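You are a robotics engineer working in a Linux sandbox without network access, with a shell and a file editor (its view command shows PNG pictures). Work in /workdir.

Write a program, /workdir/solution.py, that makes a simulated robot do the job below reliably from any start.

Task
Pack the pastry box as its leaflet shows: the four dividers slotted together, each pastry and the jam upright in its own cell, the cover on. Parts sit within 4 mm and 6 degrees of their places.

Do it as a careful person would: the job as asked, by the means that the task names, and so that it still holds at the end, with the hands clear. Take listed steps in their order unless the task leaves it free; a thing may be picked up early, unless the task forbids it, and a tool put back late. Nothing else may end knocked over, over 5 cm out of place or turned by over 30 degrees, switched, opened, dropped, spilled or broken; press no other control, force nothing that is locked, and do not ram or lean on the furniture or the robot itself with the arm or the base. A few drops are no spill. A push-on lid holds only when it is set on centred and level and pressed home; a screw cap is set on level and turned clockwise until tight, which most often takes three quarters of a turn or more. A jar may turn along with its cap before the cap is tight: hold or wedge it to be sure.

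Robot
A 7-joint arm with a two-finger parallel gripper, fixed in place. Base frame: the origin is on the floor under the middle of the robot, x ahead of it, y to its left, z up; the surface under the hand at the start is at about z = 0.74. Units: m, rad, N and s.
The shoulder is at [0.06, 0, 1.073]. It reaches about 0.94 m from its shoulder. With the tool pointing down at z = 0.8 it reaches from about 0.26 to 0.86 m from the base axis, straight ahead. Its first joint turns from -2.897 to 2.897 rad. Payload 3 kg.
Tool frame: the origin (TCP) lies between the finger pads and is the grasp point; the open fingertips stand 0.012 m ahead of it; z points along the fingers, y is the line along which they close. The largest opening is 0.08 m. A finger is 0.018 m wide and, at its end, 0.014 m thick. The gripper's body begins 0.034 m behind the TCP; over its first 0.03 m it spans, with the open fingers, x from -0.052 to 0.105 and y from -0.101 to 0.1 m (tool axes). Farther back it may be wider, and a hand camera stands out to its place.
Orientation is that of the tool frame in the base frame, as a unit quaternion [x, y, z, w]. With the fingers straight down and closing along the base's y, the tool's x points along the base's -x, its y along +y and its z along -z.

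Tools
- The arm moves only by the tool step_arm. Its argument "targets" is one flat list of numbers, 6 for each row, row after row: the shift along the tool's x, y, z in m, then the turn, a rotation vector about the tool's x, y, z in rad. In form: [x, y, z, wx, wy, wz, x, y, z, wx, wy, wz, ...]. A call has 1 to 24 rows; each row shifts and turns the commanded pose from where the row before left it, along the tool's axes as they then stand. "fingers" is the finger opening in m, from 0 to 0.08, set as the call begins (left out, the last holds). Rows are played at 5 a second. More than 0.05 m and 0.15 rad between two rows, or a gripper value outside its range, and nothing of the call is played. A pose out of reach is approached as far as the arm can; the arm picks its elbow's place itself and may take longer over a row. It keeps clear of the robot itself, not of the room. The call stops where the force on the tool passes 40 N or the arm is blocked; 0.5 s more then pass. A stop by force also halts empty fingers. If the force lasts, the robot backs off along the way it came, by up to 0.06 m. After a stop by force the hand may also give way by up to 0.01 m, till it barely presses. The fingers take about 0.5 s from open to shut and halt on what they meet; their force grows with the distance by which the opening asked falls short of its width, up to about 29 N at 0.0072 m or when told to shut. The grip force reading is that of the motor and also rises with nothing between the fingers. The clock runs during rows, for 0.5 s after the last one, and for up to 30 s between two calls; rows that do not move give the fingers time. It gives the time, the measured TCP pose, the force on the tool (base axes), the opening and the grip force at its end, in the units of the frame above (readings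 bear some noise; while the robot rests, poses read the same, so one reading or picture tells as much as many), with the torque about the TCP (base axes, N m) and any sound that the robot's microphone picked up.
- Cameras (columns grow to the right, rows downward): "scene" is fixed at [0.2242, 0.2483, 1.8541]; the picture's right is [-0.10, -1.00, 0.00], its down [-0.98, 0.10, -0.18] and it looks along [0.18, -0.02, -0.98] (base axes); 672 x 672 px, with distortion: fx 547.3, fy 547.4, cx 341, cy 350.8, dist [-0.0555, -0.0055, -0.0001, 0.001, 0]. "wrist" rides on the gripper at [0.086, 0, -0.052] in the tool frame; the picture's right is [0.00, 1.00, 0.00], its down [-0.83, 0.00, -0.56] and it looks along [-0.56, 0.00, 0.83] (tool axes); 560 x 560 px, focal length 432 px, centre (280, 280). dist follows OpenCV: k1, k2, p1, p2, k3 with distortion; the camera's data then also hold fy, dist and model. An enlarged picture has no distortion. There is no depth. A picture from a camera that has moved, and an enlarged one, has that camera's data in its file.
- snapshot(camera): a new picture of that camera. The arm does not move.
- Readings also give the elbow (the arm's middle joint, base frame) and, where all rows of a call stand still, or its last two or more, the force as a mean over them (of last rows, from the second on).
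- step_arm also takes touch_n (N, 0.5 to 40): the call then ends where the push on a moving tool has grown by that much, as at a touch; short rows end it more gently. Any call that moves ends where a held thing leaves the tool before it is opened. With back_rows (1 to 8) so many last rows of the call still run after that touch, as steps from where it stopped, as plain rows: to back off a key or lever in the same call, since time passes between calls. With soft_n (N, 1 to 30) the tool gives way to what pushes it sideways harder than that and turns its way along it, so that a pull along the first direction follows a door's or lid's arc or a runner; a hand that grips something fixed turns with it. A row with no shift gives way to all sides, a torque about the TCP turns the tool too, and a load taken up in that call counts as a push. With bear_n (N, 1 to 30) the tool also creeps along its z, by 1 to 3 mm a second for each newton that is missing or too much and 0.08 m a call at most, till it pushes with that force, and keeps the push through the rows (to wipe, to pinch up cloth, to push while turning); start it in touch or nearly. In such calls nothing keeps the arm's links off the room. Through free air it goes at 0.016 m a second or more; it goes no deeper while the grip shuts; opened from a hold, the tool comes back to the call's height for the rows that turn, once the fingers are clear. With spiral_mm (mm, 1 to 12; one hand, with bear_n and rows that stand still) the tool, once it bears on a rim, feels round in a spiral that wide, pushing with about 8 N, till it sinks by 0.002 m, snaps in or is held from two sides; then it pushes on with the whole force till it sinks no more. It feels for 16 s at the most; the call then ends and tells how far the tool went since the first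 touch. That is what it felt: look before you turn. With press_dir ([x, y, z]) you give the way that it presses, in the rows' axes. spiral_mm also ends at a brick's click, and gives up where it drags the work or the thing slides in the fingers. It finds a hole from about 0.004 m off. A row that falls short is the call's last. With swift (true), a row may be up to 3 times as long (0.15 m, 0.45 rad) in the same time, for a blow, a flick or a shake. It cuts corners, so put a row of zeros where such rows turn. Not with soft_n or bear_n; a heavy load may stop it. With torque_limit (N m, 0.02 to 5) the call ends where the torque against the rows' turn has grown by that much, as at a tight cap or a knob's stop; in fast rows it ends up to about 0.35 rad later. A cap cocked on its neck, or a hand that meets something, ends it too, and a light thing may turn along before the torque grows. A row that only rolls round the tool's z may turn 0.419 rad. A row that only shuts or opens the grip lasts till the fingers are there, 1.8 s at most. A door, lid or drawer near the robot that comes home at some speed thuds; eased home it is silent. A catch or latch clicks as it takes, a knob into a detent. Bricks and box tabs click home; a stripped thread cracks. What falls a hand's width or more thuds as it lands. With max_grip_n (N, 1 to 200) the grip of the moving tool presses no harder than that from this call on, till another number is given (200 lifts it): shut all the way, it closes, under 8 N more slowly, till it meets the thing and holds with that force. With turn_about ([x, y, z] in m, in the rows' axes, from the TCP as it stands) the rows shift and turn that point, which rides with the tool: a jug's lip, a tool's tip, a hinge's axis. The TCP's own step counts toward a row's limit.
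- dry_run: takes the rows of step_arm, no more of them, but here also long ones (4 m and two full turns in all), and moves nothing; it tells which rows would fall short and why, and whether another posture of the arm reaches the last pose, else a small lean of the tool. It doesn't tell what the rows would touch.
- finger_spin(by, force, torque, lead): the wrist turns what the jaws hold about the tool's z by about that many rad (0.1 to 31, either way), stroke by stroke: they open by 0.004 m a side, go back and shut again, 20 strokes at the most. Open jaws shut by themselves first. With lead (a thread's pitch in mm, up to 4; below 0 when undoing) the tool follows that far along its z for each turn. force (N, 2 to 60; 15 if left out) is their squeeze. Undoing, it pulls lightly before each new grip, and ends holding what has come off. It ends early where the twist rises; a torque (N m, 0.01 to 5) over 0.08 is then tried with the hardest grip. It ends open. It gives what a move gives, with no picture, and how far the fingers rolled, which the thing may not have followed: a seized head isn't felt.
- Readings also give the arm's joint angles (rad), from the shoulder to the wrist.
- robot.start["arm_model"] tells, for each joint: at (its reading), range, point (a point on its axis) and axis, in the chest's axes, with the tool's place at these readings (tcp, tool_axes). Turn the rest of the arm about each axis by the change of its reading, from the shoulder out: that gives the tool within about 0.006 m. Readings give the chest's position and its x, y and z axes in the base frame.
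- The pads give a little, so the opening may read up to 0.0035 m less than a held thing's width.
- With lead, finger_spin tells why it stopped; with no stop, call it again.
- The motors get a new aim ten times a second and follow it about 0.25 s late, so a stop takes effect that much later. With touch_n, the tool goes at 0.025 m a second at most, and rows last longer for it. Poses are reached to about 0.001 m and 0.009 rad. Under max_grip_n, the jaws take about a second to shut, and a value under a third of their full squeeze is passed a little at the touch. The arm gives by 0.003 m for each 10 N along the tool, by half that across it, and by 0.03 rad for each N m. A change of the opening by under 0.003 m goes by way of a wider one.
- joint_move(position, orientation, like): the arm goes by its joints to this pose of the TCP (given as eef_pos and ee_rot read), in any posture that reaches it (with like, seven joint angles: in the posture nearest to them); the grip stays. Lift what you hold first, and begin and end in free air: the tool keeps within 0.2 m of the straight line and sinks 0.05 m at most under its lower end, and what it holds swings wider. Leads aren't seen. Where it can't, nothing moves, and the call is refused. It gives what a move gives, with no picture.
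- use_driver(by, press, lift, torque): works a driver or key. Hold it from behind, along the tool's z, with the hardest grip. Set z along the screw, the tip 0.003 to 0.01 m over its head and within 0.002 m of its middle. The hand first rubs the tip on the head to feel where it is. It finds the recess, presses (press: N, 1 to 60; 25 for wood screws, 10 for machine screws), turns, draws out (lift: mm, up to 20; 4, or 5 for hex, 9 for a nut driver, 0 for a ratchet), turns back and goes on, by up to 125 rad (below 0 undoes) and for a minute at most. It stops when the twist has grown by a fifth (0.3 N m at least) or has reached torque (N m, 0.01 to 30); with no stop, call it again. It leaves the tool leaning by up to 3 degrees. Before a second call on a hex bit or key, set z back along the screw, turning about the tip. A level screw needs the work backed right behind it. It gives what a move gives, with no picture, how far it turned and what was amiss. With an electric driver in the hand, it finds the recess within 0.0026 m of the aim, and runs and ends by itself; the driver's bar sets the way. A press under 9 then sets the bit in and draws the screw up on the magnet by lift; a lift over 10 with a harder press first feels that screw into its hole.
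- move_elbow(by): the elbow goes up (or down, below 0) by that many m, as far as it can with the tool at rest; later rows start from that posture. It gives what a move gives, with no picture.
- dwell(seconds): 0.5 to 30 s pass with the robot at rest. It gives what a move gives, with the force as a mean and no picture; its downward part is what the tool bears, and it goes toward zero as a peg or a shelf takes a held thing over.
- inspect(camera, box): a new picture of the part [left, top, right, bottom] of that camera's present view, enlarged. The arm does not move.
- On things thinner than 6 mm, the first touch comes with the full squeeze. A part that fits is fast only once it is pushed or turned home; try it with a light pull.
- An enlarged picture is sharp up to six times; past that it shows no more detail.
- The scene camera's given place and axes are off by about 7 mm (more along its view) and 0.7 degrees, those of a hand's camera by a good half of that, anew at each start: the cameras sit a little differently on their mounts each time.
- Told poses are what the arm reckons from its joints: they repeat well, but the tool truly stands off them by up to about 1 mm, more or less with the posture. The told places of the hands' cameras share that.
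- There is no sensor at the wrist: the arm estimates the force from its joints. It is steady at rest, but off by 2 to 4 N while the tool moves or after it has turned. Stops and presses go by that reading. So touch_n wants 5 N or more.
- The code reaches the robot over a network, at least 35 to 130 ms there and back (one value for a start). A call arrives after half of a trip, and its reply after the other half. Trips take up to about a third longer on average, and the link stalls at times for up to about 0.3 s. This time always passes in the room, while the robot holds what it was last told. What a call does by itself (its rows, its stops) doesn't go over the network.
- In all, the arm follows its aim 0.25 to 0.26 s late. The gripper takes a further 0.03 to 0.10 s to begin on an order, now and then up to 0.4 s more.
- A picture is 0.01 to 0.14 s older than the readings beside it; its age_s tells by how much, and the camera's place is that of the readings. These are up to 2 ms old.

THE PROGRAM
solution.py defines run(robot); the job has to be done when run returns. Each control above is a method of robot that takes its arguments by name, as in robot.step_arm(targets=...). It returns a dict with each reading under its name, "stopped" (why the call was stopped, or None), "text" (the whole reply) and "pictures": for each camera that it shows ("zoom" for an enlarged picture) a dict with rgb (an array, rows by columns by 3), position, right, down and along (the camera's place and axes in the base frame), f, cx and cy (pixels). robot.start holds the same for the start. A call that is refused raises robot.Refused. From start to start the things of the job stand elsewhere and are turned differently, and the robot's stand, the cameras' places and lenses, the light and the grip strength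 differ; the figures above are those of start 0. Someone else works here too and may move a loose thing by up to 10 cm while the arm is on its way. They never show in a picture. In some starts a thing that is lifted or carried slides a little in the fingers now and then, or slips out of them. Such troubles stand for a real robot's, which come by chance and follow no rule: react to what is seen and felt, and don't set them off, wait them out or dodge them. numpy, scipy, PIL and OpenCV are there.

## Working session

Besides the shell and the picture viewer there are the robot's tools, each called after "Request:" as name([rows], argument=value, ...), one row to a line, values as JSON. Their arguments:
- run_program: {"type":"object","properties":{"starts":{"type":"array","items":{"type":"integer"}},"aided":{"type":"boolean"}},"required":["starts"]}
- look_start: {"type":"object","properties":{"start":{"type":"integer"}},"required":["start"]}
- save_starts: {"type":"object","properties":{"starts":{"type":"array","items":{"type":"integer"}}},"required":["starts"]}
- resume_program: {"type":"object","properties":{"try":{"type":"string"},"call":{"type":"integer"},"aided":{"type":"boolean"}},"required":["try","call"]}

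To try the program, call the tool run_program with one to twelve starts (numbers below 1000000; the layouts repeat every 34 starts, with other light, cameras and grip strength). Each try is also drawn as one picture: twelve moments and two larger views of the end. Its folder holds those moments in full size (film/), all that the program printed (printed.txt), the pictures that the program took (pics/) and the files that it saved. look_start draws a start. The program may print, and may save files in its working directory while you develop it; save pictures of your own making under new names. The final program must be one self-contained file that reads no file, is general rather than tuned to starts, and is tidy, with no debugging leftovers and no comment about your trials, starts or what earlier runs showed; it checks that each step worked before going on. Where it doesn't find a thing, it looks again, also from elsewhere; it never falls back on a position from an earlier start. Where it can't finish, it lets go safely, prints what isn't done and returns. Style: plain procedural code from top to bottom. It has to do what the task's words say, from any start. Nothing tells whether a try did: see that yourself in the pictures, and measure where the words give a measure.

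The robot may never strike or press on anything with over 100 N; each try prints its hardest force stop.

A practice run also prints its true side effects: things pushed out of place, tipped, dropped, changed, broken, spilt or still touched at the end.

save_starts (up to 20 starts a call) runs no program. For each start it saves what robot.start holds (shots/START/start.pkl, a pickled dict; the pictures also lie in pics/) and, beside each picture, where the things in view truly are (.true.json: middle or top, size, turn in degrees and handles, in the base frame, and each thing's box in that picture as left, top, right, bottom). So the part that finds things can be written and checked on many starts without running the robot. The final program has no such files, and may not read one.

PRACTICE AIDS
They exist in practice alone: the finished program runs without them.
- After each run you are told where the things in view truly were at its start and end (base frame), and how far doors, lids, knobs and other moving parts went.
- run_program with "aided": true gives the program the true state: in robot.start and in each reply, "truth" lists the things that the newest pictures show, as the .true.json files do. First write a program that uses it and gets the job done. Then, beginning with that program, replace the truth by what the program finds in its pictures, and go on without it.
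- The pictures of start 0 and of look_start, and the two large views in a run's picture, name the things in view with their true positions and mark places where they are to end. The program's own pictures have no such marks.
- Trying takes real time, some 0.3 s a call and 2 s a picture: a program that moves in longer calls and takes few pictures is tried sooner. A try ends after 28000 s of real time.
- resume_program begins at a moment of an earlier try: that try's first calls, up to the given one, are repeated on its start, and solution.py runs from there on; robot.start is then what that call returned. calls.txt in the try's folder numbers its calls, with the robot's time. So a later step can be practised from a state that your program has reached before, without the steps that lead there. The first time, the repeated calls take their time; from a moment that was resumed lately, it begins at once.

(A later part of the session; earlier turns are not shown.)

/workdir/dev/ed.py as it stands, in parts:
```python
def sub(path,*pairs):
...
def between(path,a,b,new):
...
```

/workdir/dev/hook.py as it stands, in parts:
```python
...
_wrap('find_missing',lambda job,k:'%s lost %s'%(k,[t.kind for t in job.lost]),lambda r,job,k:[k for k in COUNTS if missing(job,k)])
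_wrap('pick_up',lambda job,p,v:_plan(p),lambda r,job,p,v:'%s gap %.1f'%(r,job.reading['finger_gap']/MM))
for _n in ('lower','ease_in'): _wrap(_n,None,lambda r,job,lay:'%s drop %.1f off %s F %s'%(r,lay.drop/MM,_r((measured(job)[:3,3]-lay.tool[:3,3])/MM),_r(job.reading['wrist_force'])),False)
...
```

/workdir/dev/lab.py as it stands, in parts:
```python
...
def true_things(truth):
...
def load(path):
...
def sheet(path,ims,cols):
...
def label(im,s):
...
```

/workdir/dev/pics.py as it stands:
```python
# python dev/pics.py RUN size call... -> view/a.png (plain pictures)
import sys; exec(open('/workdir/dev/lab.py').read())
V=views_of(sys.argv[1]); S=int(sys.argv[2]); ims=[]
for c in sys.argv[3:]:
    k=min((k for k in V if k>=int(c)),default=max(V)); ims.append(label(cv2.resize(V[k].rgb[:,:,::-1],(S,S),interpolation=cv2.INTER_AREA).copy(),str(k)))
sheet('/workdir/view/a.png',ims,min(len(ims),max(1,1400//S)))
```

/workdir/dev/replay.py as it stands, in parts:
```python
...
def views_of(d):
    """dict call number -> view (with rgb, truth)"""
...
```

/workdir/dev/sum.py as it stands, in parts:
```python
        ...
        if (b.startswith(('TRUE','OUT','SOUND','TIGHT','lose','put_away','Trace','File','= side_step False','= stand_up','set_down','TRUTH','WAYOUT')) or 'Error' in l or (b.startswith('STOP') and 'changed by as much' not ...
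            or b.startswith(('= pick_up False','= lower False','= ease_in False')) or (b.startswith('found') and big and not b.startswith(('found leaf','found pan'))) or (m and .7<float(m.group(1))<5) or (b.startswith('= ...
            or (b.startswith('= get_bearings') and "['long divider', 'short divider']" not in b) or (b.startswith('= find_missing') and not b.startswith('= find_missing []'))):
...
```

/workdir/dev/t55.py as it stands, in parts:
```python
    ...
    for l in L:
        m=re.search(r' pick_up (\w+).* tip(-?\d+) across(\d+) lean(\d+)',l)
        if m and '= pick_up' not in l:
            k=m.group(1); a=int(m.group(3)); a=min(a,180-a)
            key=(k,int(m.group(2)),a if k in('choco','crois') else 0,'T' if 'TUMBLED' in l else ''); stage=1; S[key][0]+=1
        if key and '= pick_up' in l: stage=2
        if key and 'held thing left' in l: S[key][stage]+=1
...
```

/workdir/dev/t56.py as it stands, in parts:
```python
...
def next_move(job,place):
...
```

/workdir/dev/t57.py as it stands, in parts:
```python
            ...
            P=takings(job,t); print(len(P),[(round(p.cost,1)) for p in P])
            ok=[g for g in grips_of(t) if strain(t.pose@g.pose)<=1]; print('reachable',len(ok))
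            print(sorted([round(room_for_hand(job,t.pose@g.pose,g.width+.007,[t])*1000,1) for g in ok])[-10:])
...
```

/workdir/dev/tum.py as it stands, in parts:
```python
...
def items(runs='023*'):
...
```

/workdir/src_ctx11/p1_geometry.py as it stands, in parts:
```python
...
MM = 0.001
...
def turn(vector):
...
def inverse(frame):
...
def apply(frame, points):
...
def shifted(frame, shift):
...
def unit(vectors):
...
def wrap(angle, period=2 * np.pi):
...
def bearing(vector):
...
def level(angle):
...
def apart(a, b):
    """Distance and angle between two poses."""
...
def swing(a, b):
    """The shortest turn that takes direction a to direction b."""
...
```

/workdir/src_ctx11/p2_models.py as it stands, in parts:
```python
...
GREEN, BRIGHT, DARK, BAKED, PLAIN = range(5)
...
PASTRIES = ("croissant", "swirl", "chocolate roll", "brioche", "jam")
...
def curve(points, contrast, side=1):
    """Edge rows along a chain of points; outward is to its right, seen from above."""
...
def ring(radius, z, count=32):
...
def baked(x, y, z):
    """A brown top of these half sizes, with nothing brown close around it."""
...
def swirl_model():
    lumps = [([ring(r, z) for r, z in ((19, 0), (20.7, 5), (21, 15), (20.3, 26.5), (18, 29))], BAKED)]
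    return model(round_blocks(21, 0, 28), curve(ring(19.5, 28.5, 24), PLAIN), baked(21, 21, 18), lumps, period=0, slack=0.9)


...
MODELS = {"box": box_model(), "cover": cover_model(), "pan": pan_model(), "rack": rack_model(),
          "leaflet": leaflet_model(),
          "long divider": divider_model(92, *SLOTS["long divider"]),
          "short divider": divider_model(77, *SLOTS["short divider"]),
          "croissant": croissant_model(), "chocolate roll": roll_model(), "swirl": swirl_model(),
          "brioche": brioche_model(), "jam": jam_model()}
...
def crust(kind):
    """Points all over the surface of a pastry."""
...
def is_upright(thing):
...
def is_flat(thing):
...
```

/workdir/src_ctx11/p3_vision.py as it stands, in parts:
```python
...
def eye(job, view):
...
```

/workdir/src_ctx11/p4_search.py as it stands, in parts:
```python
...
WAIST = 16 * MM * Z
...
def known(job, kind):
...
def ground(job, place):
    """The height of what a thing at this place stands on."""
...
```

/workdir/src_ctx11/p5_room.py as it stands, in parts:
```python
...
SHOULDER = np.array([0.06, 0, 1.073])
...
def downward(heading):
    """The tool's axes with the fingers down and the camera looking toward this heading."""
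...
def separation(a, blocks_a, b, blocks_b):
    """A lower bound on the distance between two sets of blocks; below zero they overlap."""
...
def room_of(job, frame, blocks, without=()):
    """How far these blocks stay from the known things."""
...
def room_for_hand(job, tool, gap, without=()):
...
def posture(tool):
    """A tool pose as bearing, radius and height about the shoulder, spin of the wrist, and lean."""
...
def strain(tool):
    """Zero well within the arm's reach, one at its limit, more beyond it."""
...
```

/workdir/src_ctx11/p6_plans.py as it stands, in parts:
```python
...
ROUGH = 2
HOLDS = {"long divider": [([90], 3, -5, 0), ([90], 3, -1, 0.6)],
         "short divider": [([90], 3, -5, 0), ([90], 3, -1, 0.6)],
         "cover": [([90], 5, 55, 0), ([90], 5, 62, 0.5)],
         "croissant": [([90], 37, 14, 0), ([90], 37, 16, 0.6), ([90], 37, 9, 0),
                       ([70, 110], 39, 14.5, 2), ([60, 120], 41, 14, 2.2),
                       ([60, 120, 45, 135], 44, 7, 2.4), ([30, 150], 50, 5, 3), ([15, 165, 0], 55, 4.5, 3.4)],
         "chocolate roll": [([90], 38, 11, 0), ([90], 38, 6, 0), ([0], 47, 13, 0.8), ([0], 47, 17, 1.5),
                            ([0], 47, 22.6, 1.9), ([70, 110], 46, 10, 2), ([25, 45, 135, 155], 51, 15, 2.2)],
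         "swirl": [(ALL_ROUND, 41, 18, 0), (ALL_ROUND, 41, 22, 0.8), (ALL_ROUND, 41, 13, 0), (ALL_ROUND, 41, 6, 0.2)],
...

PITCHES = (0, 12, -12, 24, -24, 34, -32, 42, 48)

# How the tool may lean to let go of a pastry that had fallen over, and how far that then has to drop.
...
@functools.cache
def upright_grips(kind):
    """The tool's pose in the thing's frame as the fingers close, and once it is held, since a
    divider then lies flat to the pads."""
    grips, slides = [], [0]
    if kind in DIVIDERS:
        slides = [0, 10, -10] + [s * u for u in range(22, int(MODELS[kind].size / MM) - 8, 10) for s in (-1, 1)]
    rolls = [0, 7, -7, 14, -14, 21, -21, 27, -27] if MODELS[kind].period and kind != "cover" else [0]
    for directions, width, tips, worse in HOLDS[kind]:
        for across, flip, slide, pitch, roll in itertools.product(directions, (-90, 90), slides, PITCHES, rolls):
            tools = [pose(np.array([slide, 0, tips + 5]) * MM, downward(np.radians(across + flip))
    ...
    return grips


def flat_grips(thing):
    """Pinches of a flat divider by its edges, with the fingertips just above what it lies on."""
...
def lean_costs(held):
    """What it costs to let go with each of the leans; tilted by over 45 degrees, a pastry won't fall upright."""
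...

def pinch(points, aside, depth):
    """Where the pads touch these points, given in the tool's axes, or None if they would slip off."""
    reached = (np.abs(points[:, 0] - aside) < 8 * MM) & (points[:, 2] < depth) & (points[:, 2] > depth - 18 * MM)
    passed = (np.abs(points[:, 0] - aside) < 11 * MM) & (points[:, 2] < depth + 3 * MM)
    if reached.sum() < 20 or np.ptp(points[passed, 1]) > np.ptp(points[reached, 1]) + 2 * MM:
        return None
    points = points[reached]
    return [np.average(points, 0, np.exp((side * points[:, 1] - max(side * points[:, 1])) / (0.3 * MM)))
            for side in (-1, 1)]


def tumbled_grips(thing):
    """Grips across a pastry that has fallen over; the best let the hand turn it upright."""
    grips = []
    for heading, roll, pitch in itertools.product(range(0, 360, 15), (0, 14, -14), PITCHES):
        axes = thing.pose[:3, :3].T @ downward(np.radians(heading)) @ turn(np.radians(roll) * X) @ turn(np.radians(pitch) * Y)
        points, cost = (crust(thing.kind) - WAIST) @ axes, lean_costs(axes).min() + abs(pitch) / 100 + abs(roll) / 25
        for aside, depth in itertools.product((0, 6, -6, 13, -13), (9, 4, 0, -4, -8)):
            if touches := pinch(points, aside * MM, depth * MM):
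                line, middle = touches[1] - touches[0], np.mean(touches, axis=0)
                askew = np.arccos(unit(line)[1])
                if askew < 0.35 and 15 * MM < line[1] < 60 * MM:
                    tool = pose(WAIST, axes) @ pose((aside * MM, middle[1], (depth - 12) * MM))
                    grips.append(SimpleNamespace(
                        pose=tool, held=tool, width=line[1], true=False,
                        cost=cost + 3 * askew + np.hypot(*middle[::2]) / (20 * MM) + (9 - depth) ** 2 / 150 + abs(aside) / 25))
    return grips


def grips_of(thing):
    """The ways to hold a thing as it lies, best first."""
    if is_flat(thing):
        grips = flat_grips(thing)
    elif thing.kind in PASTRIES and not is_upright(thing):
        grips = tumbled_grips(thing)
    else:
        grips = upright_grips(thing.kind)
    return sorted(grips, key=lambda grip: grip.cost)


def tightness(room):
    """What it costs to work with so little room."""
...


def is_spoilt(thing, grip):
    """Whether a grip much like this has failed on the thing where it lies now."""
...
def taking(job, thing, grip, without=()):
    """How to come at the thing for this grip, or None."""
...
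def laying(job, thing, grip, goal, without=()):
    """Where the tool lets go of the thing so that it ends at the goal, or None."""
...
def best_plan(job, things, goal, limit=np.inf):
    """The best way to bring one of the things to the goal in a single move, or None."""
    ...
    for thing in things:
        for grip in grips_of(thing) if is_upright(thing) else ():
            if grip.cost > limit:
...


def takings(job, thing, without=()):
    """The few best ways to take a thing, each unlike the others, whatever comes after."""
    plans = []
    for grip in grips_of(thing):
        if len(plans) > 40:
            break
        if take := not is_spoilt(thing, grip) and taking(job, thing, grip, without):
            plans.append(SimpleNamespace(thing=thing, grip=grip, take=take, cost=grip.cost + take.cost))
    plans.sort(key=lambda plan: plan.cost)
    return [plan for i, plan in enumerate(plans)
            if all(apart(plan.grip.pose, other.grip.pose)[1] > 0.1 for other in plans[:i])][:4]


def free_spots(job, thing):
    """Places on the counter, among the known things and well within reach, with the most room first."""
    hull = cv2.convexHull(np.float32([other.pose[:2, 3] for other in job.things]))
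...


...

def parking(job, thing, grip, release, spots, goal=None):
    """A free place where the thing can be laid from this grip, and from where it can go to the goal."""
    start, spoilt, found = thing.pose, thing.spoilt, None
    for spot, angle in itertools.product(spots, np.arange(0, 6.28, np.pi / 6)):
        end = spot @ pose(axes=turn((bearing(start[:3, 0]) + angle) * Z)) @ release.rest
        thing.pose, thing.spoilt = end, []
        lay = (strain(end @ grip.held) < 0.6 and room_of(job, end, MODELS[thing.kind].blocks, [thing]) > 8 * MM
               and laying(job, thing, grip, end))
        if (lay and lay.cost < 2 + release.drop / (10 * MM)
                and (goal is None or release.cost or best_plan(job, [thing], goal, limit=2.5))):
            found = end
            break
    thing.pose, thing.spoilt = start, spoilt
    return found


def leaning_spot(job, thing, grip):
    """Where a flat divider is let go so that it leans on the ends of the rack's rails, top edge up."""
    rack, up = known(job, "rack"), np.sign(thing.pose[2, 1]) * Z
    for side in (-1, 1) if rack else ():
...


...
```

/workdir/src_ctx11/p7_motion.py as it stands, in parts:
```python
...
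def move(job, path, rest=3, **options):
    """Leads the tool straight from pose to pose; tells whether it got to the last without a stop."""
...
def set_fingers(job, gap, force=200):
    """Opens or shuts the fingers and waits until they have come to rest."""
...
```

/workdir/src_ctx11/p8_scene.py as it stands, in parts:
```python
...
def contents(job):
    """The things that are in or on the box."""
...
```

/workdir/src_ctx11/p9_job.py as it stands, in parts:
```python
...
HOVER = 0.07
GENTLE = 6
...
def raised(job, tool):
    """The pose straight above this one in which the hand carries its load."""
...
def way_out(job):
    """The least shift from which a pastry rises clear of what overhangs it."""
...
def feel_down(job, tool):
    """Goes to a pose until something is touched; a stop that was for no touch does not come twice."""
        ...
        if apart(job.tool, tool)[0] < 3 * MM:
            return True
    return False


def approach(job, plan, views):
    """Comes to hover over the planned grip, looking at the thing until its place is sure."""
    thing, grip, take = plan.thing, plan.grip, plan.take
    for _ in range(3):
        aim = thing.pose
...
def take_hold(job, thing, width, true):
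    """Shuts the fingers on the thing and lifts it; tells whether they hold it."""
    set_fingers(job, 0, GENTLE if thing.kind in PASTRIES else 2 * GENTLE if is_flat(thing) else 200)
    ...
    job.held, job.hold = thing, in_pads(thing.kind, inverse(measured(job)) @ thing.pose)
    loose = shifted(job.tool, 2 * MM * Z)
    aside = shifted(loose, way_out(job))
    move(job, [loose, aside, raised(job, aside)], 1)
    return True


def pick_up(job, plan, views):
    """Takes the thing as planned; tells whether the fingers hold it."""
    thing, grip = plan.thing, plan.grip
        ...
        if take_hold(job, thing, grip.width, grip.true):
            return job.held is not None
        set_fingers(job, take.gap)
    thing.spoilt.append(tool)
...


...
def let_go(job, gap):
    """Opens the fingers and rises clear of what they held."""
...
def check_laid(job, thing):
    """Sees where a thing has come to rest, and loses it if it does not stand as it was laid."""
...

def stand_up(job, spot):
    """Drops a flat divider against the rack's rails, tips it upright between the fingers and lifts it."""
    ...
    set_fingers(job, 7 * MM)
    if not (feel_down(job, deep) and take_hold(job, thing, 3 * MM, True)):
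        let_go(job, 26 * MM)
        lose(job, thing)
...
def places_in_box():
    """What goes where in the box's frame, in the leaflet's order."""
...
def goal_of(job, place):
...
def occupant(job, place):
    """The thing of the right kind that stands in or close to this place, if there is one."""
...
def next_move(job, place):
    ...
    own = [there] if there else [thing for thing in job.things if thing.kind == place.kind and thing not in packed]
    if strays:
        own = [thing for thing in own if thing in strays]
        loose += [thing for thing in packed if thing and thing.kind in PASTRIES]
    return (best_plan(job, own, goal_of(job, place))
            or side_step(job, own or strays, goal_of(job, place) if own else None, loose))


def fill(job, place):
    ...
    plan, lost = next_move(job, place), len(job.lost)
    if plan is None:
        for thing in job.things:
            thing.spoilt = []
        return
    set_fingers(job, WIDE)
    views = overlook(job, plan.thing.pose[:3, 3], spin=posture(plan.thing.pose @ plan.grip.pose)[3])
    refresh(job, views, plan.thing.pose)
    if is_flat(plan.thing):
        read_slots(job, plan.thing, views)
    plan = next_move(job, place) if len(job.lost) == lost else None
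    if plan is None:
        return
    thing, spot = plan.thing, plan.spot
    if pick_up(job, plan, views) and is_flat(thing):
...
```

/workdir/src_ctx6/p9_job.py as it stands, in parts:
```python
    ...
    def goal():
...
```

```bash
cd /workdir && cat dev/ed.py && python - <<'EOF'
import sys; sys.path.insert(0,'dev')
from ed import *
sub('src/p2_models.py','curve(ring(19.5, 28.5, 24), PLAIN), baked(21, 21, 18), lumps, period=0, slack=0.9)',
 'curve(ring(20.8, 26, 36), BRIGHT), baked(21, 21, 18), lumps,\n                 period=0, slack=0.9)')
P='src/p6_plans.py'
sub(P,'''                            ([0], 47, 22.6, 1.9), ([70, 110], 46, 10, 2), ([25, 45, 135, 155], 51, 15, 2.2)],''',
'''                            ([70, 110], 46, 10, 2), ([25, 45, 135, 155], 51, 15, 2.2)],''',
'''PITCHES = (0, 12, -12, 24, -24, 34, -32, 42, 48)
''','''# A roll in its cell can be taken only so high up that it slips easily.
CELL_HOLDS = {"chocolate roll": [([0], 47, 22.6, 1.9)]}

PITCHES = (0, 12, -12, 24, -24, 34, -32, 42, 48)
ROLLS = (0, 7, -7, 14, -14, 21, -21, 27, -27)
''',
'def upright_grips(kind):','def upright_grips(kind, boxed):',
'''    rolls = [0, 7, -7, 14, -14, 21, -21, 27, -27] if MODELS[kind].period and kind != "cover" else [0]
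    for directions, width, tips, worse in HOLDS[kind]:''','''    rolls = ROLLS if MODELS[kind].period and kind != "cover" else [0]
    for directions, width, tips, worse in HOLDS[kind] + boxed * CELL_HOLDS.get(kind, []):''')
between(P,'def pinch(points','def tightness(room)','''def pinch(points, aside, depth):
    """Where the pads touch these points, given in the tool's axes, or None if they would slip off."""
    reached = (np.abs(points[:, 0] - aside) < 8 * MM) & (points[:, 2] < depth) & (points[:, 2] > depth - 18 * MM)
    passed = (np.abs(points[:, 0] - aside) < 11 * MM) & (points[:, 2] < depth + 4 * MM)
    if reached.sum() < 20 or np.ptp(points[passed, 1]) > np.ptp(points[reached, 1]) + 1.3 * MM:
        return None
    points = points[reached]
    return [np.average(points, 0, np.exp((side * points[:, 1] - max(side * points[:, 1])) / (0.3 * MM)))
            for side in (-1, 1)]


def pinches(job, thing):
    """Grips across a pastry, however it lies; the best let the hand set it down upright."""
    grips = []
    for heading, roll, pitch in itertools.product(range(0, 360, 15), ROLLS, PITCHES):
        axes = (thing.pose[:3, :3].T @ downward(np.radians(heading))
                @ turn(np.radians(roll) * X) @ turn(np.radians(pitch) * Y))
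        above = thing.pose @ pose(WAIST, axes) @ pose(-15 * MM * Z)
        if strain(above) > 1.3 or room_for_hand(job, above, 0.04, [thing]) < -4 * MM:
            continue
        points, cost = (crust(thing.kind) - WAIST) @ axes, lean_costs(axes).min() + abs(pitch) / 100 + abs(roll) / 25
        for aside, depth in itertools.product((0, 6, -6, 12, -12), (9, 4, 0, -4, -8)):
            if touches := pinch(points, aside * MM, depth * MM):
                line, middle = touches[1] - touches[0], np.mean(touches, axis=0)
                askew, off = np.arccos(unit(line)[1]), np.hypot(*middle[::2])
                if askew < 0.35 and 15 * MM < line[1] < 60 * MM:
                    tool = pose(WAIST, axes) @ pose((aside * MM, middle[1], (depth - 12) * MM))
                    grips.append(SimpleNamespace(
                        pose=tool, held=tool, width=line[1], true=False,
                        cost=cost + 4 * askew + off / (20 * MM) + (9 - depth) ** 2 / 150 + abs(aside) / 25))
    return sorted(grips, key=lambda grip: grip.cost)


def grips_of(job, thing):
    """The usual ways to hold a thing as it lies, best first."""
    if is_flat(thing):
        return sorted(flat_grips(thing), key=lambda grip: grip.cost)
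    if thing.kind in PASTRIES and not is_upright(thing):
        return []
    return sorted(upright_grips(thing.kind, thing in contents(job)), key=lambda grip: grip.cost)


''')
sub(P,'for grip in grips_of(thing) if is_upright(thing) else ():','for grip in grips_of(job, thing):')
between(P,'def takings(job','def free_spots','''def takings(job, thing, without=()):
    """The few best ways to take a thing, each unlike the others, whatever comes after."""
    plans = []
    for source in (grips_of, pinches) if thing.kind in PASTRIES else (grips_of,):
        for grip in () if plans else source(job, thing):
            if take := not is_spoilt(thing, grip) and taking(job, thing, grip, without):
                plans.append(SimpleNamespace(thing=thing, grip=grip, take=take, spot=None, cost=grip.cost + take.cost))
            if len(plans) > 40:
                break
    plans.sort(key=lambda plan: plan.cost)
    return [plan for i, plan in enumerate(plans)
            if all(apart(plan.grip.pose, other.grip.pose)[1] > 0.1 for other in plans[:i])][:4]


''')
between(P,'def parking(job','def leaning_spot','''def parking(job, thing, grip, release, spots, goal=None):
    """The best free place where the thing can be laid from this grip, and from where it can go to the goal."""
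    start, spoilt, ends, found = thing.pose, thing.spoilt, [], None
    for (rank, spot), angle in itertools.product(enumerate(spots), np.arange(0, 6.28, np.pi / 6)):
        end = spot @ pose(axes=turn((bearing(start[:3, 0]) + angle) * Z)) @ release.rest
        lay = (strain(end @ grip.held) < 0.6 and room_of(job, end, MODELS[thing.kind].blocks, [thing]) > 8 * MM
               and laying(job, thing, grip, end))
        if lay and lay.cost < 2 + release.drop / (10 * MM):
            ends.append((lay.cost + 0.05 * rank + 0.05 * abs(wrap(angle)), end))
    for _, end in sorted(ends, key=lambda it: it[0]):
        thing.pose, thing.spoilt = end, []
        if goal is None or release.cost or best_plan(job, [thing], goal, limit=2.5):
            found = end
            break
    thing.pose, thing.spoilt = start, spoilt
    return found


''')
P='src/p9_job.py'
sub(P,'''    """Shuts the fingers on the thing and lifts it; tells whether they hold it."""''','''    """Shuts the fingers on the thing; tells whether they hold it."""''',
'''    loose = shifted(job.tool, 2 * MM * Z)
    aside = shifted(loose, way_out(job))
    move(job, [loose, aside, raised(job, aside)], 1)
    return True
''','''    return True


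def lift(job):
    loose = shifted(job.tool, 2 * MM * Z)
    aside = shifted(loose, way_out(job))
    move(job, [loose, aside, raised(job, aside)], 1)
''',
'''def pick_up(job, plan, views):
    """Takes the thing as planned; tells whether the fingers hold it."""''','''def grasp(job, plan, views):
    """Grips the thing as planned; tells whether the fingers hold it."""''',
'''            return job.held is not None
        set_fingers(job, take.gap)''','''            return True
        set_fingers(job, take.gap)''',
'''    if not (feel_down(job, deep) and take_hold(job, thing, 3 * MM, True)):
        let_go(job, 26 * MM)''','''    if feel_down(job, deep) and take_hold(job, thing, 3 * MM, True):
        lift(job)
    else:
        let_go(job, 26 * MM)''',
'''def stand_up(job, spot):''','''def nudge(job, goal):
    """Shifts a pastry to the middle of its cell, holding it just clear of the floor."""
    thing, period = job.held, MODELS[job.held.kind].period
    twist = wrap(bearing(goal[:3, 0]) - bearing(thing.pose[:3, 0]), period) if period else 0
    tool = pose(goal[:3, 3], turn(twist * Z) @ swing(thing.pose[:3, 2], Z) @ thing.pose[:3, :3]) @ inverse(job.hold)
    move(job, [shifted(job.tool, 2 * MM * Z), shifted(tool, 2 * MM * Z), shifted(tool, 0.5 * MM * Z)], touch_n=GENTLE)
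    if job.held:
        check_laid(job, let_go(job, job.gap + 6 * MM))
    else:
        move(job, [shifted(job.tool, HOVER * Z)])


def stand_up(job, spot):''',
'''    if strays:
        own = [thing for thing in own if thing in strays]
        loose += [thing for thing in packed if thing and thing.kind in PASTRIES]
''','''    if strays:
        own = [thing for thing in own if thing in strays]
        loose += [thing for thing in packed if thing and thing.kind in PASTRIES]
    elif there and there.kind in PASTRIES:
        return next(iter(takings(job, there)), None)
''',
'''    if plan is None:
        return
    thing, spot = plan.thing, plan.spot
    if pick_up(job, plan, views) and is_flat(thing):
        stand_up(job, spot)
        spot = None
''','''    if plan is None:
        return
    thing, spot, in_cell = plan.thing, plan.spot, plan.thing is occupant(job, place) and place.kind in PASTRIES
    if not grasp(job, plan, views):
        return
    if in_cell and spot is None:
        nudge(job, goal_of(job, place))
        return
    lift(job)
    if job.held and is_flat(thing):
        stand_up(job, spot)
        spot = None
''')
EOF
sed -i "s/_wrap('pick_up',lambda job,p,v:_plan(p)/_wrap('nudge',lambda job,g:'')\n_wrap('grasp',lambda job,p,v:_plan(p)/" dev/hook.py
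sed -i "s/'= pick_up False'/'= pick_up False','= grasp False','nudge'/" dev/sum.py
sed -i "s/r' pick_up (/r' (?:pick_up|grasp) (/; s/'= pick_up' not in l/'= pick_up' not in l and '= grasp' not in l/; s/if key and '= pick_up' in l: stage=2/if key and ('= pick_up' in l or ' hold ' in l): stage=2/" dev/t55.py
sed -i "s/grips_of(t)/grips_of(job,t)/g" dev/t57.py; grep -n "grips_of\|tumbled_grips\|pick_up" src/*.py dev/t54.py dev/t7.py; cat dev/t54.py; cat dev/tum.py; python dev/t57.py 024_start27 024_start32 | grep -v -E "^spots|^024|^\(np|^\[np"
```

```text
def sub(path,*pairs):
    p='/workdir/'+path; s=open(p).read()
    for a,b in zip(pairs[::2],pairs[1::2]):
        assert s.count(a)==1,(path,s.count(a),a[:80])
        s=s.replace(a,b)
    open(p,'w').write(s)
def between(path,a,b,new):
    p='/workdir/'+path; s=open(p).read(); i=s.index(a); j=s.index(b,i+1) if b else len(s)
    open(p,'w').write(s[:i]+new+s[j:])
src/p6_plans.py:103:def grips_of(job, thing):
src/p6_plans.py:181:        for grip in grips_of(job, thing):
src/p6_plans.py:195:    for source in (grips_of, pinches) if thing.kind in PASTRIES else (grips_of,):
dev/t54.py:7:    n=len(grips_of(t)); t1=time.time()
exec(open('/workdir/dev/tum.py').read())
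R={**pickle.load(open('/tmp/RTrue.pkl','rb')),**pickle.load(open('/tmp/RFalse.pkl','rb'))}
for o in items(sys.argv[1]):
    if o.name not in R or o.tilt<10: continue
    if len(sys.argv)>2 and o.kind[:4] not in sys.argv[2:] and o.name not in sys.argv[2:]: continue
    job=o.job; t=new_thing(o.kind,R[o.name][0]); job.things.append(t); job.side=bearing(known(job,'box').pose[:3,3]-SHOULDER); job.tool=np.eye(4); t0=time.time()
    n=len(grips_of(t)); t1=time.time()
    p=setting_aside(job,t,None)
    if p is None: print('%-5s %s %3d'%(o.name,o.kind[:5],o.tilt),'NONE',n,len(takings(job,t))); continue
    st=posture(t.pose@p.grip.pose); lay=laying(job,t,p.grip,p.spot); s2=posture(lay.tool)
    print('%-5s %s %3d %s'%(o.name,o.kind[:5],o.tilt,'box' if ground(job,o.c)>job.table+.002 else '   '),'n%4d cost %.1f w%.0f lean%2.0f spin%4.1f gap%.0f -> tilt %3.0f lean%2.0f spin%4.1f r%.2f drop%2.0f  %.0f+%.0fs'%(n,p.cost,p.grip.width/MM,np.degrees(np.linalg.norm(st[4:])),st[3],p.take.gap/MM,np.degrees(np.arccos(p.spot[2,2])),np.degrees(np.linalg.norm(s2[4:])),s2[3],s2[1],lay.drop/MM,t1-t0,time.time()-t1),flush=True)
exec(open('/workdir/dev/lab.py').read())
def items(runs='023*'):
    for d in sorted(glob.glob('/workdir/runs/'+runs)):
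        I=pickle.load(open(d+'/items.pkl','rb')); V=views_of(d)
        for k,it in enumerate(I):
            n0,n1,n2=it['calls']; o=SimpleNamespace(**it); o.name='%s.%d'%(d.split('start')[1],k)
            o.far=[V[n] for n in V if n0<n<=n1]; o.close=[V[n] for n in V if n1<n<=n2]
            for v in o.close[-1:]:
                T=[t for t in v.truth or [] if t['name']==o.truth['name']]
                if T: o.truth=min(T,key=lambda t:np.linalg.norm(np.array(t['centre'])-o.truth['centre']))
            o.c=np.array(o.truth['centre']); o.tilt=o.truth['tilt']
            o.job=SimpleNamespace(mount=o.mount,table=o.table,neutral=np.median([V[n].usual for n in sorted(V)[:5]],axis=0),doubt=.001,held=None,lost=[],things=[new_thing(k,p) for k,p in o.things])
            yield o
r 0.8508447040122431 side 30.053164904044557
3 [np.float64(2.7), np.float64(3.2), np.float64(3.6)]
reachable 477
[(0, 0), (np.float64(0.11), 0), (np.float64(0.14), 0)]
True True
[(0, 0), (np.float64(0.08), 0), (np.float64(0.23), 0)]
True True
[(0, 0), (np.float64(0.13), 0), (np.float64(0.19), 2)]
True True

r 0.8631396597138272 side 10.828318814818243
4 [np.float64(3.3), np.float64(3.7), np.float64(4.4), np.float64(5.2)]
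reachable 200
[(0, 0), (np.float64(0.11), 0), (np.float64(0.13), 0)]
True True
[(0, 0), (np.float64(0.11), 0), (np.float64(0.14), 0)]
True True
[(0, 0), (np.float64(0.07), 0), (np.float64(0.11), 0)]
True True
[(0, 0), (np.float64(0.07), 0), (np.float64(0.11), 0)]
True True
```

```bash
cd /workdir && cat > dev/t62.py <<'EOF'
exec(open('dev/lab.py').read())
import re
R={}
for d in sorted(glob.glob('runs/0[012]*_start*')):
    if os.path.exists(d+'/calls.pkl') and '023_' not in d: R.setdefault(int(d.split('start')[1])%34,[]).append(d)
out={}
for i in sorted(R):
  for d in R[i][::-1]:
    L=pickle.load(open(d+'/calls.pkl','rb')); T=[]
    if L[0][2].get('t',0)>1: continue
    for n,k,r in L[:24]:
        for t in r.get('truth') or []:
            if not any(t['name']==u['name'] and np.linalg.norm(np.array(t['centre'])-u['centre'])<.003 for u in T): T.append(t)
    TT=true_things(T)
    if len(TT)>=17: out[i]=T; break
print(sorted(out),[ (i,len(true_things(T))) for i,T in out.items() if len(true_things(T))!=18])
pickle.dump(out,open('dev/layouts.pkl','wb'))
EOF
python dev/t62.py
```

```text
[0, 1, 2, 3, 4, 5, 6, 7, 8, 9, 10, 11, 12, 13, 14, 15, 16, 17, 18, 19, 20, 21, 22, 23, 24, 25, 26, 27, 28, 29, 30, 31, 32, 33] [(19, 17)]
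```

```bash
cd /workdir && cat > dev/t7.py <<'EOF'
exec(open('dev/lab.py').read())
LAY=pickle.load(open('dev/layouts.pkl','rb'))
def desc(p):
    g=p.grip; st=posture(p.thing.pose@g.pose); tip=apply(g.pose,7*MM*Z)
    return '%s%s r%.2f c%.1f u%d tip%d ac%d lean%d gap%d'%('' if p.spot is None else 'PARK ',p.thing.kind[:5],np.hypot(p.thing.pose[0,3]-.06,p.thing.pose[1,3]),p.cost,round(tip[0]/MM),round(tip[2]/MM-5),round(np.degrees(bearing(g.pose[:3,1])))%180,np.degrees(np.linalg.norm(st[4:])),p.take.gap/MM)
for i in map(int,sys.argv[1:]):
    T=true_things(LAY[i%34]); rng=np.random.default_rng(i)
    job=SimpleNamespace(things=T,table=.74,held=None,places=places_in_box(),tool=np.eye(4)); box=known(job,'box'); job.side=bearing(box.pose[:3,3]-SHOULDER); out=[]; t0=time.time()
    if i>=34:
        for t in T:
            if t.kind in PASTRIES and rng.random()<.6:
                for _ in range(20):
                    P=pose(t.pose[:3,3]+rng.uniform(.04,.1)*level(rng.uniform(0,6.28)),turn(rng.normal(0,.1)*Z)@t.pose[:3,:3]); P[2,3]=ground(job,P[:3,3])
                    if P[2,3]<.7425 and room_of(job,shifted(P,MM*Z),MODELS[t.kind].blocks,[t])>.003 and np.hypot(P[0,3]-.06,P[1,3])<.9: t.pose=P; break
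    for place in job.places:
        for k in range(5):
            if not [t for t in T if t.kind==place.kind and t not in contents(job)]: break
            p=next_move(job,place)
            if p is None:
                t=[t for t in T if t.kind==place.kind and t not in contents(job)][0]; out.append('NONE %s r%.2f %s'%(t.kind,np.hypot(t.pose[0,3]-.06,t.pose[1,3]),sorted((round(separation(t.pose,MODELS[t.kind].blocks,u.pose,MODELS[u.kind].blocks)*1000),u.kind) for u in T if u is not t)[:3])); t.pose=goal_of(job,place); break
            if (p.spot is not None or p.cost>3.6) and (i<34 or p.cost>3.6): out.append(desc(p))
            if p.spot is None or is_flat(p.thing): p.thing.pose=goal_of(job,place); break
            p.thing.pose=p.spot
        else: out.append('LOOP '+place.kind)
    print(i,'%.0fs'%(time.time()-t0),' | '.join(out),flush=True)
EOF
(timeout 560 python dev/t7.py $(seq 0 16) > /tmp/a.txt 2>&1 & timeout 560 python dev/t7.py $(seq 17 33) > /tmp/b.txt 2>&1; wait; cat /tmp/a.txt /tmp/b.txt | cut -c1-330)
```

```text
0 7s 
1 5s 
2 11s 
3 12s PARK choco r0.61 c2.0 u0 tip10 ac110 lean0 gap62 | PARK crois r0.81 c1.3 u0 tip14 ac90 lean13 gap53
4 13s PARK crois r0.59 c3.1 u0 tip5 ac30 lean0 gap66
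5 9s 
6 8s 
7 18s PARK crois r0.75 c2.9 u0 tip14 ac120 lean0 gap57 | PARK choco r0.41 c2.2 u0 tip15 ac25 lean0 gap67 | PARK crois r0.50 c2.4 u0 tip7 ac45 lean0 gap60
8 15s PARK crois r0.66 c1.9 u0 tip14 ac90 lean18 gap53 | PARK choco r0.62 c1.6 u0 tip11 ac90 lean12 gap49 | PARK crois r0.83 c2.6 u0 tip14 ac90 lean13 gap53
9 17s PARK crois r0.64 c3.1 u0 tip16 ac90 lean21 gap48
10 23s NONE long divider r0.77 [(11, 'rack'), (24, 'leaflet'), (26, 'short divider')] | PARK crois r0.60 c2.1 u0 tip14 ac90 lean18 gap53
11 13s short r0.87 c4.0 u42 tip-1 ac90 lean34 gap14 | PARK crois r0.48 c3.0 u0 tip5 ac150 lean0 gap66 | PARK crois r0.71 c3.4 u0 tip5 ac165 lean0 gap71
12 13s 
13 12s PARK swirl r0.87 c3.0 u0 tip22 ac45 lean34 gap57 | PARK crois r0.84 c2.8 u0 tip14 ac90 lean18 gap53
14 9s PARK choco r0.48 c3.1 u0 tip17 ac0 lean14 gap63
15 7s PARK crois r0.78 c3.4 u0 tip7 ac45 lean0 gap60
16 13s choco r0.56 c3.9 u0 tip13 ac0 lean0 gap54 | PARK crois r0.82 c1.6 u0 tip14 ac90 lean14 gap53
17 10s short r0.85 c4.0 u0 tip-1 ac90 lean21 gap14 | PARK crois r0.88 c4.6 u0 tip14 ac70 lean34 gap55
18 11s PARK crois r0.45 c2.1 u0 tip14 ac90 lean18 gap53
19 11s PARK choco r0.83 c1.5 u0 tip11 ac90 lean23 gap54
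20 6s 
21 13s 
22 16s short r0.84 c3.6 u-10 tip-1 ac90 lean18 gap14 | PARK choco r0.86 c3.7 u0 tip17 ac0 lean24 gap63
23 14s PARK long  r0.66 c2.3 u-42 tip-5 ac90 lean3 gap31 | PARK choco r0.86 c1.4 u0 tip11 ac90 lean34 gap54 | PARK crois r0.42 c2.2 u0 tip14 ac60 lean0 gap57
24 18s PARK crois r0.69 c2.3 u5 tip16 ac108 lean14 gap54 | PARK crois r0.77 c2.7 u0 tip7 ac135 lean0 gap60
25 10s 
26 8s PARK crois r0.54 c0.0 u0 tip14 ac90 lean0 gap53
27 18s PARK crois r0.85 c3.0 u0 tip12 ac126 lean24 gap52 | PARK choco r0.43 c2.2 u0 tip15 ac135 lean0 gap67 | PARK crois r0.71 c0.9 u0 tip14 ac90 lean13 gap53
28 10s 
29 7s PARK crois r0.47 c2.5 u0 tip16 ac90 lean14 gap53
30 10s 
31 6s 
32 16s PARK crois r0.62 c2.1 u0 tip14 ac70 lean0 gap55 | PARK choco r0.86 c3.1 u-1 tip12 ac124 lean24 gap63 | PARK crois r0.83 c3.3 u0 tip14 ac90 lean18 gap44
33 11s PARK swirl r0.84 c1.5 u0 tip18 ac60 lean42 gap57
```

```bash
cd /workdir && (timeout 570 python dev/t7.py $(seq 34 67) > /tmp/a.txt 2>&1 &) ; cat > dev/t63.py <<'EOF'
exec(open('dev/lab.py').read())
LAY=pickle.load(open('dev/layouts.pkl','rb'))
T=true_things(LAY[10]); job=SimpleNamespace(things=T,table=.74,held=None,places=places_in_box(),tool=np.eye(4)); box=known(job,'box'); job.side=bearing(box.pose[:3,3]-SHOULDER)
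p=next_move(job,job.places[0]); p.thing.pose=goal_of(job,job.places[0])
t=[t for t in T if t.kind=='long divider' and t not in contents(job)][0]
for wo in ([],[u for u in T if u.kind=='short divider']):
    rows=[]
    for g in grips_of(job,t):
        tool=t.pose@g.pose; s=strain(tool)
        if s>1.2: continue
        if room_for_hand(job,tool,.008,[t]+wo)<-.006: continue
        rs={o.kind+str(i):room_for_hand(job,tool,.008,[u for u in job.things if u is not o]) for i,o in enumerate(job.things) if o is not t and o not in wo}
        k=min(rs,key=rs.get); st=posture(tool); tip=apply(g.pose,7*MM*Z)
        rows.append((round(float(rs[k]*1000),1),k,round(float(s),2),round(g.cost,1),'u%d tip%d'%(round(tip[0]/MM),round(tip[2]/MM-5)),np.round(np.degrees(st[4:6])),round(float(st[3]),1),bool(taking(job,t,g,wo))))
    for r in sorted(rows,key=lambda r:-r[0])[:8]: print(r)
    print()
EOF
python dev/t63.py; python dev/pics.py 024_start10 500 60 62 68 2>&1 | tail -1; grep -E "grasp|pick_up|found (lo|sh|le)" runs/024_start10/debug.txt | head -20 | cut -c1-170
```

```text
(0.6, 'box0', 0.0, 2.9, 'u0 tip-1', array([-11., -25.]), 1.2, False)
(0.6, 'box0', 0.0, 3.0, 'u10 tip-1', array([-10., -25.]), 1.2, False)
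(0.6, 'box0', 0.0, 3.0, 'u-10 tip-1', array([-11., -25.]), 1.1, False)
(0.6, 'box0', 0.0, 3.2, 'u22 tip-1', array([-10., -25.]), 1.2, False)
(0.6, 'box0', 0.0, 3.3, 'u32 tip-1', array([-10., -25.]), 1.2, False)
(-0.9, 'short divider4', 0.0, 3.5, 'u-82 tip-1', array([-10., -18.]), 1.1, False)
(-1.0, 'leaflet15', 0.0, 3.4, 'u-72 tip-1', array([-10., -19.]), 1.1, False)
(-1.0, 'short divider4', 0.34, 3.8, 'u-82 tip-1', array([-21., -12.]), 1.0, False)

(0.6, 'box0', 0.0, 2.9, 'u0 tip-1', array([-11., -25.]), 1.2, False)
(0.6, 'box0', 0.0, 3.0, 'u10 tip-1', array([-10., -25.]), 1.2, False)
(0.6, 'box0', 0.0, 3.0, 'u-10 tip-1', array([-11., -25.]), 1.1, False)
(0.6, 'box0', 0.0, 3.2, 'u22 tip-1', array([-10., -25.]), 1.2, False)
(0.6, 'box0', 0.0, 3.3, 'u32 tip-1', array([-10., -25.]), 1.2, False)
(-0.6, 'leaflet15', 0.0, 3.5, 'u-82 tip-1', array([-10., -18.]), 1.1, False)
(-0.8, 'rack17', 0.34, 3.8, 'u-82 tip-1', array([-21., -12.]), 1.0, False)
(-1.0, 'leaflet15', 0.0, 3.4, 'u-72 tip-1', array([-10., -19.]), 1.1, False)

 17   31   found leafl@[423 667 740] m0.90 s0.79  
 34   66   found leafl@[416 667 739] m0.83 s0.80 err[-0 -0 0] -0deg 
 40  109   found short@[216 780 751] m0.87 s0.98 err[-0 -1 -1] 0deg 
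 40  109   found short@[195 759 751] m0.84 s0.85 err[1 -1 -1] 0deg 
 40  109   found long @[319 724 749] m0.81 s1.00 err[1 -1 -1] 0deg 
 40  109   found long @[153 717 751] m0.78 s0.96 err[1 -1 -1] -0deg 
 43  120   pick_up long @[153 717 751] m0.71 s0.87 err[1 -1 -1] -0deg u0 tip-1 across90 lean0 spin0.9 r0.72 cost0.8 gap14 
 51  138   = pick_up True gap 2.2 (11s)
 69  181   pick_up short@[216 780 751] m0.80 s0.86 err[0 -1 -1] 0deg u-10 tip-1 across90 lean7 spin1.0 r0.79 cost1.7 gap14 PARK[0.239 0.625] t0
 77  207   = pick_up True gap 2.2 (18s)
 95  241   pick_up long @[318 724 749] m0.80 s0.91 err[-0 -1 -1] -0deg u82 tip-1 across90 lean21 spin1.1 r0.80 cost6.4 gap8 
103  259   = pick_up True gap 2.2 (12s)
120  289   pick_up short@[239 625 749] m0.80 s0.85 err[-0 -1 -1] 0deg u-10 tip-5 across90 lean0 spin2.6 r0.66 cost0.1 gap14 
128  303   = pick_up True gap 2.5 (9s)
143  328   pick_up short@[196 759 751] m0.83 s0.84 err[2 -1 -1] 0deg u-10 tip-1 across90 lean0 spin1.0 r0.77 cost0.9 gap14 
151  342   = pick_up True gap 2.2 (9s)
167  368   pick_up crois@[389 251 741] m0.77 s0.99 err[-1 -1 -0] -1deg u0 tip14 across90 lean0 spin2.1 r0.41 cost1.1 gap53 
176  384   = pick_up True gap 36.7 (12s)
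190  412   pick_up swirl@[449 305 741] m0.85 s0.97 err[-0 -1 -0] u0 tip18 across30 lean0 spin-1.7 r0.49 cost0.4 gap57 
200  436   = pick_up True gap 40.6 (18s)
```

```bash
cd /workdir && python - <<'EOF'
import sys; sys.path.insert(0,'dev')
from ed import *
P='src/p6_plans.py'
sub(P,'''HOLDS = {"long divider": [([90], 3, -5, 0), ([90], 3, -1, 0.6)],
         "short divider": [([90], 3, -5, 0), ([90], 3, -1, 0.6)],''','''HOLDS = {"long divider": [([90], 3, -5, 0), ([90], 3, -1, 0.6), ([90], 3, 2.5, 1.8)],
         "short divider": [([90], 3, -5, 0), ([90], 3, -1, 0.6), ([90], 3, 2.5, 1.8)],''')
EOF
python dev/t63.py | head -8; python dev/t7.py 10 11 17; sleep 330; cut -c1-300 /tmp/a.txt
```

```text
(4.1, 'box0', 0.0, 4.0, 'u0 tip2', array([-11., -25.]), 1.2, True)
(4.1, 'box0', 0.0, 4.2, 'u10 tip2', array([-10., -25.]), 1.2, True)
(4.1, 'box0', 0.0, 4.2, 'u-10 tip2', array([-11., -25.]), 1.1, True)
(4.1, 'box0', 0.0, 4.4, 'u22 tip2', array([-10., -25.]), 1.2, True)
(2.1, 'box0', 0.0, 4.5, 'u32 tip2', array([-10., -25.]), 1.2, True)
(0.9, 'short divider4', 0.0, 4.7, 'u-82 tip2', array([-10., -18.]), 1.1, True)
(0.7, 'leaflet15', 0.0, 4.6, 'u-72 tip2', array([-10., -19.]), 1.1, True)
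(0.6, 'box0', 0.0, 2.9, 'u0 tip-1', array([-11., -25.]), 1.2, False)
10 17s long  r0.77 c4.2 u0 tip2 ac90 lean27 gap14 | PARK crois r0.60 c2.1 u0 tip14 ac90 lean18 gap53
11 13s short r0.87 c4.0 u42 tip-1 ac90 lean34 gap14 | PARK crois r0.48 c3.0 u0 tip5 ac150 lean0 gap66 | PARK crois r0.71 c3.4 u0 tip5 ac165 lean0 gap71
17 10s short r0.85 c4.0 u0 tip-1 ac90 lean21 gap14 | PARK crois r0.88 c4.6 u0 tip14 ac70 lean34 gap55
34 7s 
35 7s 
36 11s 
37 15s 
38 9s choco r0.27 c3.6 u0 tip17 ac0 lean34 gap63
39 6s 
40 7s 
41 12s 
42 17s 
43 13s 
44 24s NONE long divider r0.77 [(11, 'rack'), (24, 'leaflet'), (26, 'short divider')] | PARK choco r0.81 c3.8 u0 tip15 ac25 lean24 gap67
45 18s short r0.87 c4.0 u42 tip-1 ac90 lean34 gap14
46 20s 
47 11s PARK crois r0.88 c4.3 u7 tip8 ac142 lean34 gap52
48 7s 
49 6s 
50 14s choco r0.56 c3.9 u0 tip13 ac0 lean0 gap54 | NONE croissant r0.87 [(48, 'leaflet'), (146, 'pan'), (156, 'box')]
51 12s short r0.85 c4.0 u0 tip-1 ac90 lean21 gap14
52 10s 
53 12s 
54 8s 
55 12s 
56 16s short r0.84 c3.6 u-10 tip-1 ac90 lean18 gap14 | PARK choco r0.87 c3.7 u0 tip15 ac155 lean34 gap67
57 8s 
58 19s 
59 9s 
60 10s crois r0.63 c4.1 u0 tip16 ac90 lean48 gap53
61 18s 
62 11s 
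63 5s 
64 8s 
65 6s 
66 14s 
67 12s 
```

```bash
cd /workdir && cat dev/slides.py; grep -h "CHANGED" runs/02[124]*/debug.txt /dev/null | cut -c1-150; grep -H "CHANGED" runs/02[124]*/debug.txt | awk '{print $1,$2}' | tr '\n' ' '
```

```text
# true slides of held things in the tool frame, between consecutive looks of one carry
import sys,glob,pickle,collections,numpy as np
from scipy.spatial.transform import Rotation as R
S=collections.defaultdict(list); runs=collections.defaultdict(list)
for d in sorted(sum([glob.glob('/workdir/runs/%s*/calls.pkl'%a) for a in sys.argv[1:]],[])):
    L=pickle.load(open(d,'rb')); last=None; prev=None; name=d.split('/')[-2].replace('_start','.')
    for i,(n,k,r) in enumerate(L):
        if 'eef_pos' in r:
            last=r
            if r['finger_force']<2 or k.get('fingers',0)>0:
                if prev and r.get('stopped') and 'left the tool' in r['stopped']: runs[name].append('%s:OUT'%prev[0][5:9])
                prev=None
        if n=='snapshot' and last and last['finger_force']>=2 and last['finger_gap']<.06 and r.get('truth'):
            A=R.from_quat(last['ee_rot']).as_matrix(); p=np.array(last['eef_pos'])
            C=[u for u in r['truth'] if np.linalg.norm(np.array(u['centre'])-p)<.06 and u['name'] not in('pastry box','pastry pan')]
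            if prev: C=[u for u in C if u['name']==prev[0]]
            if not C: continue
            u=min(C,key=lambda u:np.linalg.norm(np.array(u['centre'])-p))
            loc=A.T@(np.array(u['centre'])-p)*1000; t=min(u['tilt'],180-u['tilt'])
            if prev:
                dd=loc-prev[1]; S[u['name']].append(np.r_[dd,t-prev[2]])
                if np.linalg.norm(dd)>2 or abs(t-prev[2])>2: runs[name].append('%s:%d(%.0f,%.0f,t%d)'%(u['name'].replace('mini ','')[:4],i,dd[0],dd[2],t-prev[2]))
            prev=(u['name'],loc,t)
    runs[name]
for k,v in runs.items(): print(k,' '.join(v))
147  276   hold crois@[469 492 794] m0.75 s0.83 err[0 -0 0] -1deg tilt2 gap 36.3 CHANGED 1.7
330  599   hold crois@[486 325 754] m0.75 s0.84 err[4 -4 -0] -4deg tilt23 gap 36.5 CHANGED 7.7
336  608   hold crois@[485 326 752] m0.75 s0.84 err[7 -8 -1] -5deg tilt26 gap 36.5 CHANGED 4.2
342  618   hold crois@[479 331 751] m0.75 s0.84 err[7 -8 -3] -6deg tilt30 gap 36.5 CHANGED 4.6
300  585   hold choco@[310 565 791] m0.78 s0.56 err[1 -1 -0] -3deg tilt3 gap 46.6 CHANGED 3.8
174  353   hold crois@[341 575 794] m0.75 s0.84 err[0 -1 0] -1deg tilt2 gap 36.2 CHANGED 1.0
152  313   hold crois@[459 456 794] m0.74 s0.83 err[-0 1 0] -2deg tilt2 gap 36.1 CHANGED 1.0
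396  781   hold crois@[431 422 794] m0.76 s0.84 err[-0 1 -0] -2deg tilt3 gap 35.7 CHANGED 3.0
280  519   hold choco@[364 404 792] m0.78 s0.52 err[-0 -1 1] -3deg tilt2 gap 46.6 CHANGED 5.5
282  636   hold crois@[498 484 754] m0.57 s0.83 err[4 -2 -4] 176deg tilt74 gap 35.1 CHANGED 1.7
254  464   hold brioc@[541 172 793] m0.81 s0.70 err[2 0 -3] tilt1 gap 18.1 CHANGED 5.4
194  373   hold swirl@[467 519 794] m0.68 s0.83 err[-0 0 1] tilt3 gap 40.7 CHANGED 4.1
220  459   hold crois@[599 333 793] m0.77 s0.84 err[1 -1 -1] -1deg tilt2 gap 35.9 CHANGED 1.0
284  570   hold brioc@[555 360 745] m0.70 s0.73 err[-3 -5 1] gap 17.9 CHANGED 7.9
355  689   hold brioc@[480 270 794] m0.86 s0.55 err[1 -1 1] tilt3 gap 18.1 CHANGED 1.4
267  511   hold brioc@[553 535 744] m0.66 s0.73 err[-0 -1 0] gap 17.8 CHANGED 2.9
311  564   hold swirl@[441 366 747] m0.72 s0.50 err[-4 -1 2] tilt1 gap 40.5 CHANGED 4.1
224  451   hold choco@[515 360 795] m0.71 s0.92 err[-0 -1 -0] 2deg tilt1 gap 36.9 CHANGED 0.8
runs/021_start0/debug.txt:147 276 runs/021_start0/debug.txt:330 599 runs/021_start0/debug.txt:336 608 runs/021_start0/debug.txt:342 618 runs/021_start10/debug.txt:300 585 runs/021_start11/debug.txt:174 353 runs/021_start12/debug.txt:152 313 runs/021_start14/debug.txt:396 781 runs/021_start15/debug.txt:280 519 runs/022_start16/debug.txt:282 636 runs/022_start18/debug.txt:254 464 runs/022_start22/debug.txt:194 373 runs/022_start24/debug.txt:220 459 runs/022_start24/debug.txt:284 570 runs/022_start24/debug.txt:355 689 runs/022_start25/debug.txt:267 511 runs/024_start31/debug.txt:311 564 runs/024_start32/debug.txt:224 451 
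```

```bash
cd /workdir && python dev/slides.py 021 022 024; cat dev/pics.py; python - <<'EOF'
exec(open('dev/lab.py').read())
ims=[]
for d,n in (('022_start18',254),('022_start24',284),('024_start31',311),('022_start25',267)):
    V=views_of(d); ks=[k for k in sorted(V) if k<=n][-2:]
    for k in ks: ims.append(label(cv2.resize(V[k].rgb[200:560,100:460,::-1],(390,390)),'%s %d'%(d,k)))
sheet('view/a.png',ims,4)
EOF
```

```text
021.0 croi:330(-0,0,t23) croi:333(1,0,t-3) croi:336(0,0,t6) croi:342(1,0,t4) croi:345(0,-1,t-12)
021.10 shor:77(1,-0,t-6) shor:161(-0,-0,t8) croi:253(1,-0,t0) choc:300(-1,3,t3) box :480(-1,-1,t0)
021.11 shor:106(-0,0,t-12) shor:131(-0,-1,t-6)
021.12 long:74(1,-0,t-13)
021.14 croi:396(0,1,t3)
021.15 choc:280(3,4,t2)
021.16 long:80(1,5,t5) shor:130(0,0,t-7)
021.19 long:82(1,-1,t-8) shor:106(0,-1,t-6) shor:143(0,-1,t-12)
021.23 long:57(2,1,t0) long:81(1,0,t-2) croi:OUT croi:188(-2,-1,t1) choc:OUT choc:OUT
021.3 long:80(-1,-0,t-8) croi:OUT
021.4 long:83(0,0,t-6)
022.0 
022.10 shor:81(1,-0,t-6) croi:188(2,-1,t1) jam :OUT jam :297(1,0,t70) jam :372(0,-0,t-59) jam :461(-1,0,t70) jam :547(1,0,t-58) choc:OUT
022.16 shor:141(0,-0,t-6)
022.18 brio:256(0,0,t7)
022.20 shor:155(-1,-0,t-12)
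022.21 croi:153(1,-0,t0) choc:OUT croi:344(2,0,t0)
022.22 shor:110(-0,0,t-7) shor:145(-0,0,t-12) cinn:194(3,2,t3) cinn:196(-0,-0,t-3)
022.24 brio:287(0,-0,t8) brio:290(1,-0,t-3) brio:355(-2,-0,t3) brio:359(0,0,t-3)
022.25 long:76(-1,0,t-6)
022.26 shor:149(1,0,t-7)
024.10 
024.16 choc:OUT choc:OUT choc:OUT croi:OUT
024.21 choc:OUT choc:OUT choc:OUT choc:367(-1,1,t11) croi:408(2,0,t0) choc:OUT
024.27 
024.28 
024.29 
024.30 croi:OUT croi:444(5,7,t-48)
024.31 cinn:311(2,3,t1)
024.32 
024.33 
# python dev/pics.py RUN size call... -> view/a.png (plain pictures)
import sys; exec(open('/workdir/dev/lab.py').read())
V=views_of(sys.argv[1]); S=int(sys.argv[2]); ims=[]
for c in sys.argv[3:]:
    k=min((k for k in V if k>=int(c)),default=max(V)); ims.append(label(cv2.resize(V[k].rgb[:,:,::-1],(S,S),interpolation=cv2.INTER_AREA).copy(),str(k)))
sheet('/workdir/view/a.png',ims,min(len(ims),max(1,1400//S)))
```

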